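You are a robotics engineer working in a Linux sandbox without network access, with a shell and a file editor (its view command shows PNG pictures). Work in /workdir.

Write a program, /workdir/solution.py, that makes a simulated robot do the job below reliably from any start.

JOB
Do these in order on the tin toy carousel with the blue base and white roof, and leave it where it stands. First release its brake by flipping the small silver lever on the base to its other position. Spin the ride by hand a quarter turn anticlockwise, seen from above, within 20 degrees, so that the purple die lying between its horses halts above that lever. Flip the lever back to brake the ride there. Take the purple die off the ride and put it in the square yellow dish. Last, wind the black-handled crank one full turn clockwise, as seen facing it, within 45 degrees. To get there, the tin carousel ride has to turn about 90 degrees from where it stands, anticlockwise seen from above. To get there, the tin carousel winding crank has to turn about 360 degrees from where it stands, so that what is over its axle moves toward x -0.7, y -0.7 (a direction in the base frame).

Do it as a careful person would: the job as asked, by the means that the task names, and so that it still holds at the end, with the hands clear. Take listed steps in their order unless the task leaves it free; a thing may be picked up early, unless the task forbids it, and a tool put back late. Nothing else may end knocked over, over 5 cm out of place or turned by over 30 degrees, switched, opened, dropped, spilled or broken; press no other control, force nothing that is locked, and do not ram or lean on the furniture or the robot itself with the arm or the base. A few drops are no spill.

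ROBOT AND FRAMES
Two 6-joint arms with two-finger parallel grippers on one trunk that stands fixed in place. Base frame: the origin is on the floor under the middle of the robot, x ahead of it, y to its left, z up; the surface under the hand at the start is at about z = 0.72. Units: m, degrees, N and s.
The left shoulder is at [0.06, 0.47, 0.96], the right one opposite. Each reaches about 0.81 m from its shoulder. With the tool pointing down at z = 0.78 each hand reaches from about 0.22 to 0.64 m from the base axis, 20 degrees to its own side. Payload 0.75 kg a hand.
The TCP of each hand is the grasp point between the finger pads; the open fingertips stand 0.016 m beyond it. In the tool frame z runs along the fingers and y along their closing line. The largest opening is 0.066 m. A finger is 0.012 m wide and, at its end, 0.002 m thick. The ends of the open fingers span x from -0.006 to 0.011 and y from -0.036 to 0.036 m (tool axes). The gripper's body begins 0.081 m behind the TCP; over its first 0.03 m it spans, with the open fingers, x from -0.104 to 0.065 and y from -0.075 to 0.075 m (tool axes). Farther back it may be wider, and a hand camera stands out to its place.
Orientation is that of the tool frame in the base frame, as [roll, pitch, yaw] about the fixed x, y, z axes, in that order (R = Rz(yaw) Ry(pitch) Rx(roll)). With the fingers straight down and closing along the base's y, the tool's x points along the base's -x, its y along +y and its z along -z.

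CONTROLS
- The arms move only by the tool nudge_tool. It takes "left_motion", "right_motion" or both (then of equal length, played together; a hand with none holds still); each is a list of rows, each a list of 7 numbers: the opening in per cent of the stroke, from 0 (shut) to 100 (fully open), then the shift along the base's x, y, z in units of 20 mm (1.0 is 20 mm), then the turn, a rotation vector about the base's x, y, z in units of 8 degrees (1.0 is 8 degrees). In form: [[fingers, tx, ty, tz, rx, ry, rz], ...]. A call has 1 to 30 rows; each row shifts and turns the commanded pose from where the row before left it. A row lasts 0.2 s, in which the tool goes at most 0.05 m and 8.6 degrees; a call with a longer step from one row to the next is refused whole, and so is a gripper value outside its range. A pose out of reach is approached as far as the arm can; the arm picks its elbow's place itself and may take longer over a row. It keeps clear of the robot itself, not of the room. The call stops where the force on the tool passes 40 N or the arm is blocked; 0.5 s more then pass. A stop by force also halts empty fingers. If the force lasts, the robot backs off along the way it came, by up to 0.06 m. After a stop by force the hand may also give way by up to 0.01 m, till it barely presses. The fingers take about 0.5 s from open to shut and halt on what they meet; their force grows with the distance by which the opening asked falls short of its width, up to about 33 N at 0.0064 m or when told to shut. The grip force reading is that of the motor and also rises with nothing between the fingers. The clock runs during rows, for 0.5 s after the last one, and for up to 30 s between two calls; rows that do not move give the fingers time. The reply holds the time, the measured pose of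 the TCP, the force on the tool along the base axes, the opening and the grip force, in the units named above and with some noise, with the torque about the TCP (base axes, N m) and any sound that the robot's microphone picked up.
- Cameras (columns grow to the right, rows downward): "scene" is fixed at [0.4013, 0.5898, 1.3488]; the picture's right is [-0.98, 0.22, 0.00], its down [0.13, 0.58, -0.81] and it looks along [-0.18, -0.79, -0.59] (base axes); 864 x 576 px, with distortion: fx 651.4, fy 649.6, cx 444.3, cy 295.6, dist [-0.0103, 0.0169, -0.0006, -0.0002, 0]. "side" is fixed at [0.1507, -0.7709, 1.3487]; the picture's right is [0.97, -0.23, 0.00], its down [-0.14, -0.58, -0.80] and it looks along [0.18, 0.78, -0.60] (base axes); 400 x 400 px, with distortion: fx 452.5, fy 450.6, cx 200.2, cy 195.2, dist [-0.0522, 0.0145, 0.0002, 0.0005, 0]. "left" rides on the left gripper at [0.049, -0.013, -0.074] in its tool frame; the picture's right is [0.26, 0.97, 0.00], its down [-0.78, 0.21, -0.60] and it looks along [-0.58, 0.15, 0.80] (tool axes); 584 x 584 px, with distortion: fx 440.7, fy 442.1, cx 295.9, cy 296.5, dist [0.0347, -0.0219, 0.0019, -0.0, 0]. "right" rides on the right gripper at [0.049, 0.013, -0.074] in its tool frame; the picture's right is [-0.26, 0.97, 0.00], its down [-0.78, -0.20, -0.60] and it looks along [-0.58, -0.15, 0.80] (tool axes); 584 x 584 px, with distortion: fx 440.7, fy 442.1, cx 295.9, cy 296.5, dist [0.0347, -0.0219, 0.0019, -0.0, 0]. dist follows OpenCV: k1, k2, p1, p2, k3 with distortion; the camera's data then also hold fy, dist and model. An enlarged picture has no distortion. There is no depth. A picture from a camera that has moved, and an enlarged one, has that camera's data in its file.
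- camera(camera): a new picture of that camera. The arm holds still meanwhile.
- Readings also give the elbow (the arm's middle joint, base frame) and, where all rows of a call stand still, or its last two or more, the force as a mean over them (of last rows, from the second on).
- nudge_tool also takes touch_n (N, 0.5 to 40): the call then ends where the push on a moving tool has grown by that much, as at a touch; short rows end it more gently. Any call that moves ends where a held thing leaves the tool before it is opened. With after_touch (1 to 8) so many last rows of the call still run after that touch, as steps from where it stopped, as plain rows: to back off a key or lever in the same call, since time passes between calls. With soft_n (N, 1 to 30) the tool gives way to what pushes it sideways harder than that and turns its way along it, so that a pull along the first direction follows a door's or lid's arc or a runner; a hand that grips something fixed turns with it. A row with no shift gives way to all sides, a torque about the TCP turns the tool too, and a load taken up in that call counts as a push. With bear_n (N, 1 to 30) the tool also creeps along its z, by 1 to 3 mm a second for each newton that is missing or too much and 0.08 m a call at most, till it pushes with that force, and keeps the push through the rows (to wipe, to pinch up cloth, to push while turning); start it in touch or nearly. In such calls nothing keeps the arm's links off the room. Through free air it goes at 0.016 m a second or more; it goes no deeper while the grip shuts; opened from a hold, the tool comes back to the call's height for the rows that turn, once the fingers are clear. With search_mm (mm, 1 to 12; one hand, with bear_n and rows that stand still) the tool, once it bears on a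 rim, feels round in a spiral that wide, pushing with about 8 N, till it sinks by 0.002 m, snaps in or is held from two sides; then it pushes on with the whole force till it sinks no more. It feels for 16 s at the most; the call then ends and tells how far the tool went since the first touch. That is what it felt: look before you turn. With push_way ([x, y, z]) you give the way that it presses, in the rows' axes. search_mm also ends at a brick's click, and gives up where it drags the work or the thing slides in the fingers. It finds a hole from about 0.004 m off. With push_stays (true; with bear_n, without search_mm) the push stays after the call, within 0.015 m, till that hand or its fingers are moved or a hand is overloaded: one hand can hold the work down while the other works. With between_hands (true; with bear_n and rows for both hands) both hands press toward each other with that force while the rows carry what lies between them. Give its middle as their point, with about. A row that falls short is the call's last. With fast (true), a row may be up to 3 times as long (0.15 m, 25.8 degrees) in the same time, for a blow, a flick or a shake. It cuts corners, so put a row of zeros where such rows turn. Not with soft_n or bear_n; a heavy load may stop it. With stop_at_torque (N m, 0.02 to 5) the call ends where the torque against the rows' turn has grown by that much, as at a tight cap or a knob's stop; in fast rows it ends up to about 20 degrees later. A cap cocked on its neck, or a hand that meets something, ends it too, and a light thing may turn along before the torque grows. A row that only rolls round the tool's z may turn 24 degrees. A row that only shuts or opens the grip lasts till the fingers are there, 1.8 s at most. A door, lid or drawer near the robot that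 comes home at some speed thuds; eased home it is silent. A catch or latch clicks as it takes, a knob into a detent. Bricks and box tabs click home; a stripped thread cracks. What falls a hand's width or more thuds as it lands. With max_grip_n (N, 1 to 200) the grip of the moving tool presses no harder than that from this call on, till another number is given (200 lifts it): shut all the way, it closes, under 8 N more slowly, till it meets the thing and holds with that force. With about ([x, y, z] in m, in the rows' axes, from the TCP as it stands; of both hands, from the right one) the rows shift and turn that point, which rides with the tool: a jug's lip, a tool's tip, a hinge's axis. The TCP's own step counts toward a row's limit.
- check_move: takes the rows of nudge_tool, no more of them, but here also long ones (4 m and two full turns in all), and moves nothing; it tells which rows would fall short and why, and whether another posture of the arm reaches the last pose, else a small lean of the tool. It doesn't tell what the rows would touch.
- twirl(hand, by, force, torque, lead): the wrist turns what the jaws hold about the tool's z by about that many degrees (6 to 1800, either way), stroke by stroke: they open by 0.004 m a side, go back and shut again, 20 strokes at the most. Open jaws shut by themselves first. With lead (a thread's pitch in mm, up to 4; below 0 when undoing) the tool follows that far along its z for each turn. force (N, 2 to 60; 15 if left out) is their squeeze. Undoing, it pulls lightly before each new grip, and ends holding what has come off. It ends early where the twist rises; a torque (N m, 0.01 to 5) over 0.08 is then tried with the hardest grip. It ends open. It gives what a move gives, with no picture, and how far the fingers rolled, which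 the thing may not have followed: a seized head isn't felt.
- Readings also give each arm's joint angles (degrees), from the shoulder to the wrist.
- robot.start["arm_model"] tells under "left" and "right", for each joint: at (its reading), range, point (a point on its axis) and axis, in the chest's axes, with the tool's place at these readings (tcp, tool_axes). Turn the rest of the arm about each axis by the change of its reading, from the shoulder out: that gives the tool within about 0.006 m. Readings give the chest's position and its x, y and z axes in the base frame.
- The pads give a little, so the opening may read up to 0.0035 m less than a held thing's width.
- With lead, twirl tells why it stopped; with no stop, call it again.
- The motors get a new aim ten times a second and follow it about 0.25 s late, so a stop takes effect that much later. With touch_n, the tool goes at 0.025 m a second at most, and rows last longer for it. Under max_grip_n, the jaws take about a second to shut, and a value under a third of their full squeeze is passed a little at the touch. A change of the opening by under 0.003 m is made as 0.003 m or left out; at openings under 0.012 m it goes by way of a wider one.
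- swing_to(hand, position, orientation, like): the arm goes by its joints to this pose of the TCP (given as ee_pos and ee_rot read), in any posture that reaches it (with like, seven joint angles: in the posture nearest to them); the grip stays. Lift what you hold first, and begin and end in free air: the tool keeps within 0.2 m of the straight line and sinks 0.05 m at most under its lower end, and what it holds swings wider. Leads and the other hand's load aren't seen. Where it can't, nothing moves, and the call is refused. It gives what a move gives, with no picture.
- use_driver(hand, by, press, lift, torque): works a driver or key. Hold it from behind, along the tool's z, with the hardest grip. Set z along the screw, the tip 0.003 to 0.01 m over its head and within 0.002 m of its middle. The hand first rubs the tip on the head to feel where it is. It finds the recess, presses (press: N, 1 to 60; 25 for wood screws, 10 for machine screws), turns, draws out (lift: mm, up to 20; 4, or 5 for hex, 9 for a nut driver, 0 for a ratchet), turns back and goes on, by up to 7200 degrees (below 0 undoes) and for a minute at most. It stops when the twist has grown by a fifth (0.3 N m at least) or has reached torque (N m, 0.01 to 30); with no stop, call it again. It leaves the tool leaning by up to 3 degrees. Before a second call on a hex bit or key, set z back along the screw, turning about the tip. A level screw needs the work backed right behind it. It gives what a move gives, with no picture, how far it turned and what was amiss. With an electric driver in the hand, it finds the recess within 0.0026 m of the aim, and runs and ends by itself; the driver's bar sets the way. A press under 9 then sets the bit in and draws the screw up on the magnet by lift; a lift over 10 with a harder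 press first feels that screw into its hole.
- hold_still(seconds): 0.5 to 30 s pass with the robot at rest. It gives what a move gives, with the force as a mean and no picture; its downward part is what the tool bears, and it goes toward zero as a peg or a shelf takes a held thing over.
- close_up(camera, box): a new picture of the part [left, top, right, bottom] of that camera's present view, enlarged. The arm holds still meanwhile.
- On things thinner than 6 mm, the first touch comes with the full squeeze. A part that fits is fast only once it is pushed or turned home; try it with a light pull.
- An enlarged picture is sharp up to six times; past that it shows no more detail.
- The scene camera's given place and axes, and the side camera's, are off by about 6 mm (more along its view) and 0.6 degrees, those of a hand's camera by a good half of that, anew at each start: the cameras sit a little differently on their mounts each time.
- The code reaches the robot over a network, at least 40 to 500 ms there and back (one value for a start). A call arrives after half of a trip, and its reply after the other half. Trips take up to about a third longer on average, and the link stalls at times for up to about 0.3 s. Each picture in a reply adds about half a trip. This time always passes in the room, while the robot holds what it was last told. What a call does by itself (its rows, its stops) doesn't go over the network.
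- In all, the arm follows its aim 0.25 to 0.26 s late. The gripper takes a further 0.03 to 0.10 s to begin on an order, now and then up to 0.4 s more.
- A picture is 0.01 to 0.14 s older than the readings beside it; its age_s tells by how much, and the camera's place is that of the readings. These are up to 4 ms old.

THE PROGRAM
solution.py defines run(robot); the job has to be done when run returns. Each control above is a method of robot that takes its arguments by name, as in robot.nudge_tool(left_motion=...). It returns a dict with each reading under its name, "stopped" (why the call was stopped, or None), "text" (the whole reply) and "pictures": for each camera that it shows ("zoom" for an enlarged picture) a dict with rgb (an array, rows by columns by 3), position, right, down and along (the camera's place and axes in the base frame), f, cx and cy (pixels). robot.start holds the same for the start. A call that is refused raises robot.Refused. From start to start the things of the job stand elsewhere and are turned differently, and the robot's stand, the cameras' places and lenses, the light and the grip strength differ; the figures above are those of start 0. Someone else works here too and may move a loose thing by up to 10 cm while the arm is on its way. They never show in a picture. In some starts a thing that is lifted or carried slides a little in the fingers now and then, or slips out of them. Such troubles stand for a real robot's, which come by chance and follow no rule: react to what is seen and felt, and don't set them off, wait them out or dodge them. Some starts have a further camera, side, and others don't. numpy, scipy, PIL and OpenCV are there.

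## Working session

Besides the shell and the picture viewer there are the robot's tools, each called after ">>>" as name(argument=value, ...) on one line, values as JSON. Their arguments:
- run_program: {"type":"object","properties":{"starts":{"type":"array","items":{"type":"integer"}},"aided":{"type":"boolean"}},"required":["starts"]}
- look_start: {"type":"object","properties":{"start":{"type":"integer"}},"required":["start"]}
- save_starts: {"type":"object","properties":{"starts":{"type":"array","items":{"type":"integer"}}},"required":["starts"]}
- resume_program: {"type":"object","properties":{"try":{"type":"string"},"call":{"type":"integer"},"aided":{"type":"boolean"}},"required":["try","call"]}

Start 0 reads:
time_s: 0.0
left_ee_pos: [0.2657, 0.116, 1.0955]
left_ee_rot: [179.5, -0.3, 179.9]
left_force: [0.3, 1.0, -0.3]
left_ft_torque: [0.04, 0.01, -0.03]
left_gripper_width: 0.066
left_grip_force: 0.0
left_joint angles: [59.8, 11.0, 0.0, 69.0, 0.0, 100.6, 59.7]
left_elbow: [0.1179, 0.37, 1.243]
right_ee_pos: [0.3239, -0.1441, 1.0552]
right_ee_rot: [-179.4, -0.4, -180.0]
right_force: [-0.9, -1.0, -0.1]
right_ft_torque: [-0.03, -0.01, -0.01]
right_gripper_width: 0.066
right_grip_force: 0.0
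right_joint angles: [51.0, 12.4, 0.0, 74.8, 0.0, 93.6, 51.0]
right_elbow: [0.1369, -0.375, 1.2399]
chest position: [0.0001, -0.0, 0.9602]
chest axes: [[1.0, -0.0004, 0.0], [0.0004, 1.0, 0.0], [0.0, 0.0, 1.0]]
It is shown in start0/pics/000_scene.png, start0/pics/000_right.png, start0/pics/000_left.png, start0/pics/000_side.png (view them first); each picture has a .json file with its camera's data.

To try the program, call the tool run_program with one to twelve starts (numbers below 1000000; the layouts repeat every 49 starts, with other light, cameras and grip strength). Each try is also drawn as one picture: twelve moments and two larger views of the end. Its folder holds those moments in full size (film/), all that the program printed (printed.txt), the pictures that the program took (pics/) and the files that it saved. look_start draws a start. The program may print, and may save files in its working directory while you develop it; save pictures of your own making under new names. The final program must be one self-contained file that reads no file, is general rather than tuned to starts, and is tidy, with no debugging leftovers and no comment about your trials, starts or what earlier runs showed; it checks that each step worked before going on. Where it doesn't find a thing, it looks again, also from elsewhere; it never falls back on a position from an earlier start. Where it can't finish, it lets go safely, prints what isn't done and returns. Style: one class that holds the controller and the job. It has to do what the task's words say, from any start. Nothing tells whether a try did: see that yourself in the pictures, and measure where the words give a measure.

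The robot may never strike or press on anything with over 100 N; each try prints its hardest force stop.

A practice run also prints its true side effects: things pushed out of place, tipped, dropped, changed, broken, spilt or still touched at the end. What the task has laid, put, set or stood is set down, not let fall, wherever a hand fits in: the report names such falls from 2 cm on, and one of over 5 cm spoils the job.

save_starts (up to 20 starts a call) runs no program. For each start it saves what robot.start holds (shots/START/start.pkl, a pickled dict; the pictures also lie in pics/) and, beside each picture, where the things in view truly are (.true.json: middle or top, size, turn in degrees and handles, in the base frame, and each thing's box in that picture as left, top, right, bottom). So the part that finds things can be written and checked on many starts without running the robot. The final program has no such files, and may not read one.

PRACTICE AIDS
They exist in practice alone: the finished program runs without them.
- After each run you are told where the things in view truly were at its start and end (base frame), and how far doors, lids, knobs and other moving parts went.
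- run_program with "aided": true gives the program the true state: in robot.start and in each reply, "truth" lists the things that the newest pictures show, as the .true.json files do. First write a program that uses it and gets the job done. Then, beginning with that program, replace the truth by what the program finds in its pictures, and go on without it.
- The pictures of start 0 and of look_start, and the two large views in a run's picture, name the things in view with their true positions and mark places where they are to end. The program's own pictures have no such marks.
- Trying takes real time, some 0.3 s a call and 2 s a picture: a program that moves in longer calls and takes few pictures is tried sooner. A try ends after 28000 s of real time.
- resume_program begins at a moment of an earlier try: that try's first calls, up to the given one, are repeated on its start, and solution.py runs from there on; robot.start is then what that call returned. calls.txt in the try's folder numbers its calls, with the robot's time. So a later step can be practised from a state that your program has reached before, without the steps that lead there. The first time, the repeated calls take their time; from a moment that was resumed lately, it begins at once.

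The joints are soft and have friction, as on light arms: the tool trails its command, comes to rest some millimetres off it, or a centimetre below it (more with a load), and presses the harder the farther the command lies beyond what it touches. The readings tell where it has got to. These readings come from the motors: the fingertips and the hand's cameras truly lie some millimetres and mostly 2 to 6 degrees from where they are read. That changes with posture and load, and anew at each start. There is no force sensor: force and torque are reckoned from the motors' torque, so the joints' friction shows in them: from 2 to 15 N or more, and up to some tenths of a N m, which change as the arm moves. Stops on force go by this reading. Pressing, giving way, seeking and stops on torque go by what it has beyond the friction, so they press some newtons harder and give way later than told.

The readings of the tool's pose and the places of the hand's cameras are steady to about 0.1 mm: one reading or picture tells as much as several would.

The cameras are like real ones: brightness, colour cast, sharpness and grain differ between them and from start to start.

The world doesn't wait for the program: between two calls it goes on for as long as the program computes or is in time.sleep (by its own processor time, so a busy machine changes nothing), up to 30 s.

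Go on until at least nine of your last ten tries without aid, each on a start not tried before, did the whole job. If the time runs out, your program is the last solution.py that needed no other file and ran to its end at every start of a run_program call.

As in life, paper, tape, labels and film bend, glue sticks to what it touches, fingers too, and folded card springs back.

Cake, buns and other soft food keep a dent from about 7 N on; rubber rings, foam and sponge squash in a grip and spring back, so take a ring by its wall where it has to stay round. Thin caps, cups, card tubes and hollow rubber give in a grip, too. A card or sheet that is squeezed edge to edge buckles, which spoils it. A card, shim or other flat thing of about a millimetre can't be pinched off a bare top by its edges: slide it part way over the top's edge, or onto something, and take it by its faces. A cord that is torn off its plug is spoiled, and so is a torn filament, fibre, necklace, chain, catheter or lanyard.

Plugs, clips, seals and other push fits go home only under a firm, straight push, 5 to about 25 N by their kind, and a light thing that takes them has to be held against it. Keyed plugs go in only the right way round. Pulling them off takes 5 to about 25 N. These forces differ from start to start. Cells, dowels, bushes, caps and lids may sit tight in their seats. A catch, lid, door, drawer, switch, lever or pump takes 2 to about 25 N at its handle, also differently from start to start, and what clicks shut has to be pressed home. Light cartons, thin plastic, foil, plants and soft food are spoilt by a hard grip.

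```bash
cd /workdir; ls -laR . | head -50; cat start0/pics/*.json; nproc; free -g; python3 -c "import cv2, scipy, numpy; print(cv2.__version__, scipy.__version__, numpy.__version__)"
```

```text
.:
total 16
drwxr-xr-x  4 agent agent 4096 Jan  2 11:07 .
drwxr-xr-x 22 root  root  4096 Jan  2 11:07 ..
drwxr-xr-x  2 agent agent 4096 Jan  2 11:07 pics
drwxr-xr-x  3 agent agent 4096 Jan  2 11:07 start0

./pics:
total 8
drwxr-xr-x 2 agent agent 4096 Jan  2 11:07 .
drwxr-xr-x 4 agent agent 4096 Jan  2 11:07 ..

./start0:
total 12
drwxr-xr-x 3 agent agent 4096 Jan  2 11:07 .
drwxr-xr-x 4 agent agent 4096 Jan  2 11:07 ..
drwxr-xr-x 2 agent agent 4096 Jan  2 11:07 pics

./start0/pics:
total 1804
drwxr-xr-x 2 agent agent   4096 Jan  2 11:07 .
drwxr-xr-x 3 agent agent   4096 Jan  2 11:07 ..
-rw-r--r-- 1 agent agent    272 Jan  1  1970 000_left.json
-rw-r--r-- 1 agent agent 414819 Jan  1  1970 000_left.png
-rw-r--r-- 1 agent agent    274 Jan  1  1970 000_right.json
-rw-r--r-- 1 agent agent 492392 Jan  1  1970 000_right.png
-rw-r--r-- 1 agent agent    277 Jan  1  1970 000_scene.json
-rw-r--r-- 1 agent agent 653303 Jan  1  1970 000_scene.png
-rw-r--r-- 1 agent agent    276 Jan  1  1970 000_side.json
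-rw-r--r-- 1 agent agent 253795 Jan  1  1970 000_side.png
{"position": [0.2173, 0.1028, 1.1691], "right": [-0.2552, 0.9668, 0.01], "down": [0.7782, 0.1992, 0.5956], "along": [0.5738, 0.1597, -0.8032], "f": 440.7, "cx": 295.9, "cy": 296.5, "fy": 442.1, "dist": [0.0347, -0.0219, 0.0019, -0.0, 0], "model": "radial", "age_s": 0.048}{"position": [0.275, -0.13, 1.1291], "right": [0.2548, 0.9669, -0.0117], "down": [0.7799, -0.1983, 0.5936], "along": [0.5717, -0.1604, -0.8046], "f": 440.7, "cx": 295.9, "cy": 296.5, "fy": 442.1, "dist": [0.0347, -0.0219, 0.0019, -0.0, 0], "model": "radial", "age_s": 0.036}{"position": [0.4013, 0.5898, 1.3488], "right": [-0.9762, 0.217, 0.0], "down": [0.1282, 0.5766, -0.8069], "along": [-0.1751, -0.7876, -0.5907], "f": 651.4, "cx": 444.3, "cy": 295.6, "fy": 649.6, "dist": [-0.0103, 0.0169, -0.0006, -0.0002, 0], "model": "radial", "age_s": 0.043}{"position": [0.1507, -0.7709, 1.3487], "right": [0.974, -0.2265, 0.0], "down": [-0.1359, -0.5843, -0.8001], "along": [0.1812, 0.7793, -0.5999], "f": 452.5, "cx": 200.2, "cy": 195.2, "fy": 450.6, "dist": [-0.0522, 0.0145, 0.0002, 0.0005, 0], "model": "radial", "age_s": 0.016}2
               total        used        free      shared  buff/cache   available
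Mem:               3           0           3           0           0           3
Swap:              0           0           0
4.12.0 1.16.1 2.3.5
```

View /workdir/start0/pics/000_scene.png

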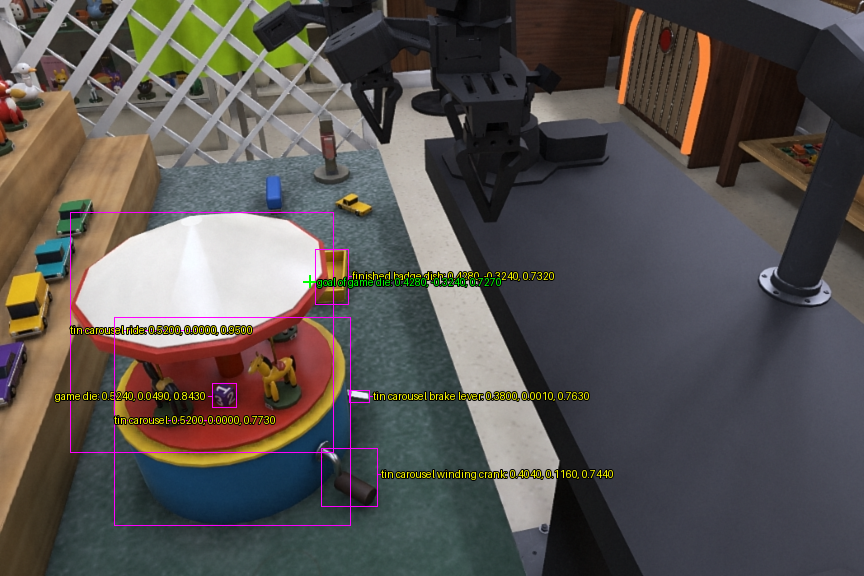

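View /workdir/start0/pics/000_right.png

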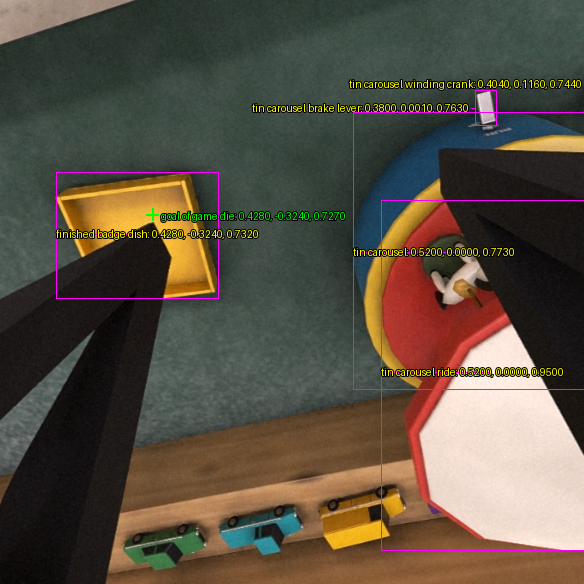

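View /workdir/start0/pics/000_left.png

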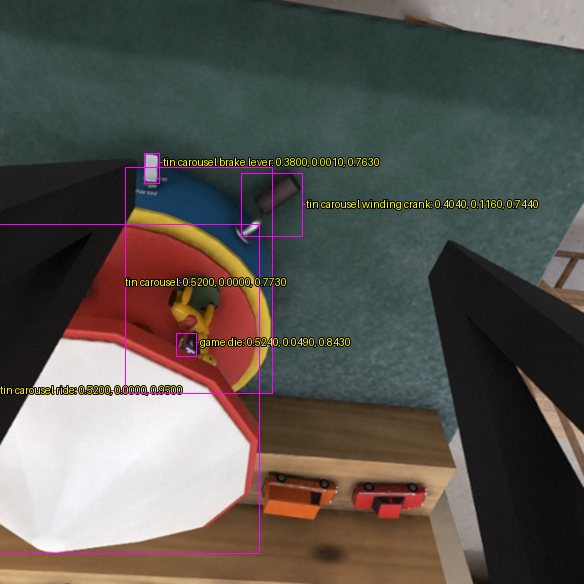

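View /workdir/start0/pics/000_side.png

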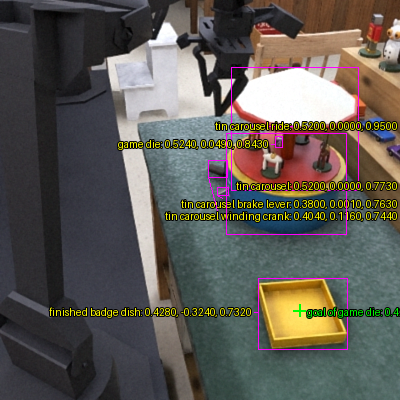

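>>> save_starts(starts=[0,1,2,3,4,5,6,7,8,9,10,11,12,13,14,15,16,17,18,19])

```text
shots/0: start.pkl, pics/000_scene.true.json, pics/000_right.true.json, pics/000_left.true.json, pics/000_side.true.json
shots/1: start.pkl, pics/000_scene.true.json, pics/000_right.true.json, pics/000_left.true.json, pics/000_side.true.json
shots/2: start.pkl, pics/000_scene.true.json, pics/000_right.true.json, pics/000_left.true.json, pics/000_side.true.json
shots/3: start.pkl, pics/000_scene.true.json, pics/000_right.true.json, pics/000_left.true.json, pics/000_side.true.json
shots/4: start.pkl, pics/000_scene.true.json, pics/000_right.true.json, pics/000_left.true.json, pics/000_side.true.json
shots/5: start.pkl, pics/000_scene.true.json, pics/000_right.true.json, pics/000_left.true.json, pics/000_side.true.json
shots/6: start.pkl, pics/000_scene.true.json, pics/000_right.true.json, pics/000_left.true.json, pics/000_side.true.json
shots/7: start.pkl, pics/000_scene.true.json, pics/000_right.true.json, pics/000_left.true.json, pics/000_side.true.json
shots/8: start.pkl, pics/000_scene.true.json, pics/000_right.true.json, pics/000_left.true.json, pics/000_side.true.json
shots/9: start.pkl, pics/000_scene.true.json, pics/000_right.true.json, pics/000_left.true.json, pics/000_side.true.json
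shots/10: start.pkl, pics/000_scene.true.json, pics/000_right.true.json, pics/000_left.true.json, pics/000_side.true.json
shots/11: start.pkl, pics/000_scene.true.json, pics/000_right.true.json, pics/000_left.true.json, pics/000_side.true.json
shots/12: start.pkl, pics/000_scene.true.json, pics/000_right.true.json, pics/000_left.true.json, pics/000_side.true.json
shots/13: start.pkl, pics/000_scene.true.json, pics/000_right.true.json, pics/000_left.true.json, pics/000_side.true.json
shots/14: start.pkl, pics/000_scene.true.json, pics/000_right.true.json, pics/000_left.true.json, pics/000_side.true.json
shots/15: start.pkl, pics/000_scene.true.json, pics/000_right.true.json, pics/000_left.true.json, pics/000_side.true.json
shots/16: start.pkl, pics/000_scene.true.json, pics/000_right.true.json, pics/000_left.true.json, pics/000_side.true.json
shots/17: start.pkl, pics/000_scene.true.json, pics/000_right.true.json, pics/000_left.true.json, pics/000_side.true.json
shots/18: start.pkl, pics/000_scene.true.json, pics/000_right.true.json, pics/000_left.true.json, pics/000_side.true.json
shots/19: start.pkl, pics/000_scene.true.json, pics/000_right.true.json, pics/000_left.true.json, pics/000_side.true.json
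```

```bash
cd /workdir; ls -R shots/0 shots/1; cat shots/0/pics/000_scene.true.json; echo; python3 -c "
import pickle
s=pickle.load(open('shots/0/start.pkl','rb'))
for k,v in s.items():
    if k=='pictures':
        for c,p in v.items(): print(c,{a:(b if a!='rgb' else b.shape) for a,b in p.items()})
    else: print(k,':',v)
"
```

```text
shots/0:
pics
start.pkl

shots/0/pics:
000_left.json
000_left.png
000_left.true.json
000_right.json
000_right.png
000_right.true.json
000_scene.json
000_scene.png
000_scene.true.json
000_side.json
000_side.png
000_side.true.json

shots/1:
pics
start.pkl

shots/1/pics:
000_left.json
000_left.png
000_left.true.json
000_right.json
000_right.png
000_right.true.json
000_scene.json
000_scene.png
000_scene.true.json
000_side.json
000_side.png
000_side.true.json
{"time_s": 0.0, "things": [{"name": "tin carousel brake lever", "centre": [0.38, 0.001, 0.763], "handles": [[0.374, 0.001, 0.761]], "moves": "turns", "axis": [0.0, 1.0, 0.0], "pivot": [0.394, 0.001, 0.77], "now": -0.0, "shut_open": [0.0, 50.0], "box": [349, 390, 369, 402]}, {"name": "tin carousel ride", "centre": [0.52, 0.0, 0.95], "moves": "turns", "axis": [0.0, 0.0, 1.0], "pivot": [0.52, 0.0, 0.828], "now": 0.0, "shut_open": [0.0, 360.0], "box": [70, 212, 333, 452]}, {"name": "game die", "centre": [0.524, 0.049, 0.843], "size": [0.018, 0.018, 0.018], "yaw": -129.0, "tilt": 0, "foot_top_z": [0.834, 0.852], "box": [212, 383, 236, 407]}, {"name": "finished badge dish", "centre": [0.428, -0.324, 0.732], "size": [0.12, 0.12, 0.025], "yaw": -7.0, "tilt": 0, "foot_top_z": [0.72, 0.745], "box": [315, 249, 348, 304]}, {"name": "tin carousel winding crank", "centre": [0.404, 0.116, 0.744], "handles": [[0.398, 0.122, 0.739]], "moves": "turns", "axis": [0.71, -0.71, 0.0], "pivot": [0.43, 0.09,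 0.775], "now": -0.0, "shut_open": [0.0, 360.0], "box": [321, 448, 377, 506]}, {"name": "tin carousel", "centre": [0.52, 0.0, 0.773], "size": [0.256, 0.256, 0.106], "yaw": -135.0, "tilt": 0, "foot_top_z": [0.72, 0.826], "box": [114, 317, 350, 525]}]}
stopped : None
text : time_s: 0.0
left_ee_pos: [0.2657, 0.116, 1.0955]
left_ee_rot: [179.5, -0.3, 179.9]
left_force: [0.3, 1.0, -0.3]
left_ft_torque: [0.04, 0.01, -0.03]
left_gripper_width: 0.066
left_grip_force: 0.0
left_joint angles: [59.8, 11.0, 0.0, 69.0, 0.0, 100.6, 59.7]
left_elbow: [0.1179, 0.37, 1.243]
right_ee_pos: [0.3239, -0.1441, 1.0552]
right_ee_rot: [-179.4, -0.4, -180.0]
right_force: [-0.9, -1.0, -0.1]
right_ft_torque: [-0.03, -0.01, -0.01]
right_gripper_width: 0.066
right_grip_force: 0.0
right_joint angles: [51.0, 12.4, 0.0, 74.8, 0.0, 93.6, 51.0]
right_elbow: [0.1369, -0.375, 1.2399]
chest position: [0.0001, -0.0, 0.9602]
chest axes: [[1.0, -0.0004, 0.0], [0.0004, 1.0, 0.0], [0.0, 0.0, 1.0]]
time_s : 0.0
left_ee_pos : [0.2657, 0.116, 1.0955]
left_ee_rot : [179.5, -0.3, 179.9]
left_force : [0.3, 1.0, -0.3]
left_ft_torque : [0.04, 0.01, -0.03]
left_gripper_width : 0.066
left_grip_force : 0.0
left_joint angles : [59.8, 11.0, 0.0, 69.0, 0.0, 100.6, 59.7]
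left_elbow : [0.1179, 0.37, 1.243]
right_ee_pos : [0.3239, -0.1441, 1.0552]
right_ee_rot : [-179.4, -0.4, -180.0]
right_force : [-0.9, -1.0, -0.1]
right_ft_torque : [-0.03, -0.01, -0.01]
right_gripper_width : 0.066
right_grip_force : 0.0
right_joint angles : [51.0, 12.4, 0.0, 74.8, 0.0, 93.6, 51.0]
right_elbow : [0.1369, -0.375, 1.2399]
chest position : [0.0001, -0.0, 0.9602]
chest axes : [[1.0, -0.0004, 0.0], [0.0004, 1.0, 0.0], [0.0, 0.0, 1.0]]
scene {'position': array([0.4013, 0.5898, 1.3488]), 'right': array([-0.9762,  0.217 ,  0.    ]), 'down': array([ 0.1282,  0.5766, -0.8069]), 'along': array([-0.1751, -0.7876, -0.5907]), 'f': 651.4, 'cx': 444.3, 'cy': 295.6, 'fy': 649.6, 'dist': array([-0.0103,  0.0169, -0.0006, -0.0002,  0.    ]), 'model': 'radial', 'age_s': 0.043, 'rgb': (576, 864, 3)}
right {'position': array([ 0.275 , -0.13  ,  1.1291]), 'right': array([ 0.2548,  0.9669, -0.0117]), 'down': array([ 0.7799, -0.1983,  0.5936]), 'along': array([ 0.5717, -0.1604, -0.8046]), 'f': 440.7, 'cx': 295.9, 'cy': 296.5, 'fy': 442.1, 'dist': array([ 0.0347, -0.0219,  0.0019, -0.    ,  0.    ]), 'model': 'radial', 'age_s': 0.036, 'rgb': (584, 584, 3)}
left {'position': array([0.2173, 0.1028, 1.1691]), 'right': array([-0.2552,  0.9668,  0.01  ]), 'down': array([0.7782, 0.1992, 0.5956]), 'along': array([ 0.5738,  0.1597, -0.8032]), 'f': 440.7, 'cx': 295.9, 'cy': 296.5, 'fy': 442.1, 'dist': array([ 0.0347, -0.0219,  0.0019, -0.    ,  0.    ]), 'model': 'radial', 'age_s': 0.048, 'rgb': (584, 584, 3)}
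side {'position': array([ 0.1507, -0.7709,  1.3487]), 'right': array([ 0.974 , -0.2265,  0.    ]), 'down': array([-0.1359, -0.5843, -0.8001]), 'along': array([ 0.1812,  0.7793, -0.5999]), 'f': 452.5, 'cx': 200.2, 'cy': 195.2, 'fy': 450.6, 'dist': array([-0.0522,  0.0145,  0.0002,  0.0005,  0.    ]), 'model': 'radial', 'age_s': 0.016, 'rgb': (400, 400, 3)}
arm_model : {'left': {'at': [59.84, 11.02, 0.0, 68.95, 0.02, 100.59, 59.71], 'range': [[-175.0, 175.0], [-104.0, 70.0], [0.0, 0.0], [2.0, 178.0], [-175.0, 175.0], [-105.0, 126.0], [-175.0, 175.0]], 'point': [[0.06, 0.47, -0.0481], [0.06, 0.47, 0.0], [0.06, 0.47, 0.0], [0.1182, 0.3699, 0.2831], [0.2171, 0.1996, 0.3179], [0.2666, 0.1145, 0.3353], [0.2661, 0.1153, 0.2306]], 'axis': [[0.0, 0.0, -1.0], [0.8646, 0.5025, 0.0], [0.0, 0.0, 0.0], [0.8646, 0.5025, 0.0], [-0.4948, 0.8514, -0.1741], [0.8646, 0.5024, -0.0004], [0.0053, -0.0084, 1.0]], 'slides': [False, False, False, False, False, False, False], 'tcp': [0.2657, 0.1161, 0.1356], 'tool_axes': [[-1.0, 0.0014, 0.0045], [0.0014, 1.0, 0.0084], [-0.0045, 0.0084, -1.0]]}, 'right': {'at': [51.05, 12.38, 0.0, 74.81, -0.04, 93.6, 50.95], 'range': [[-175.0, 175.0], [-104.0, 70.0], [0.0, 0.0], [2.0, 178.0], [-175.0, 175.0], [-105.0, 126.0], [-175.0, 175.0]], 'point': [[0.06, -0.47, -0.048], [0.06, -0.47, 0.0], [0.06, -0.47, 0.0], [0.137, -0.3747, 0.2803], [0.2626, -0.2194, 0.29], [0.3254, -0.1417, 0.2949], [0.3245, -0.1429, 0.1902]], 'axis': [[0.0, 0.0, 1.0], [-0.7777, 0.6287, 0.0], [0.0, 0.0, 0.0], [-0.7777, 0.6287, 0.0], [0.6279, 0.7767, 0.049], [-0.7777, 0.6287, -0.0007], [-0.0082, -0.0112, -0.9999]], 'slides': [False, False, False, False, False, False, False], 'tcp': [0.3238, -0.144, 0.0952], 'tool_axes': [[-1.0, -0.0008, 0.0074], [-0.0009, 0.9999, -0.0112], [-0.0074, -0.0112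, -0.9999]]}}
```

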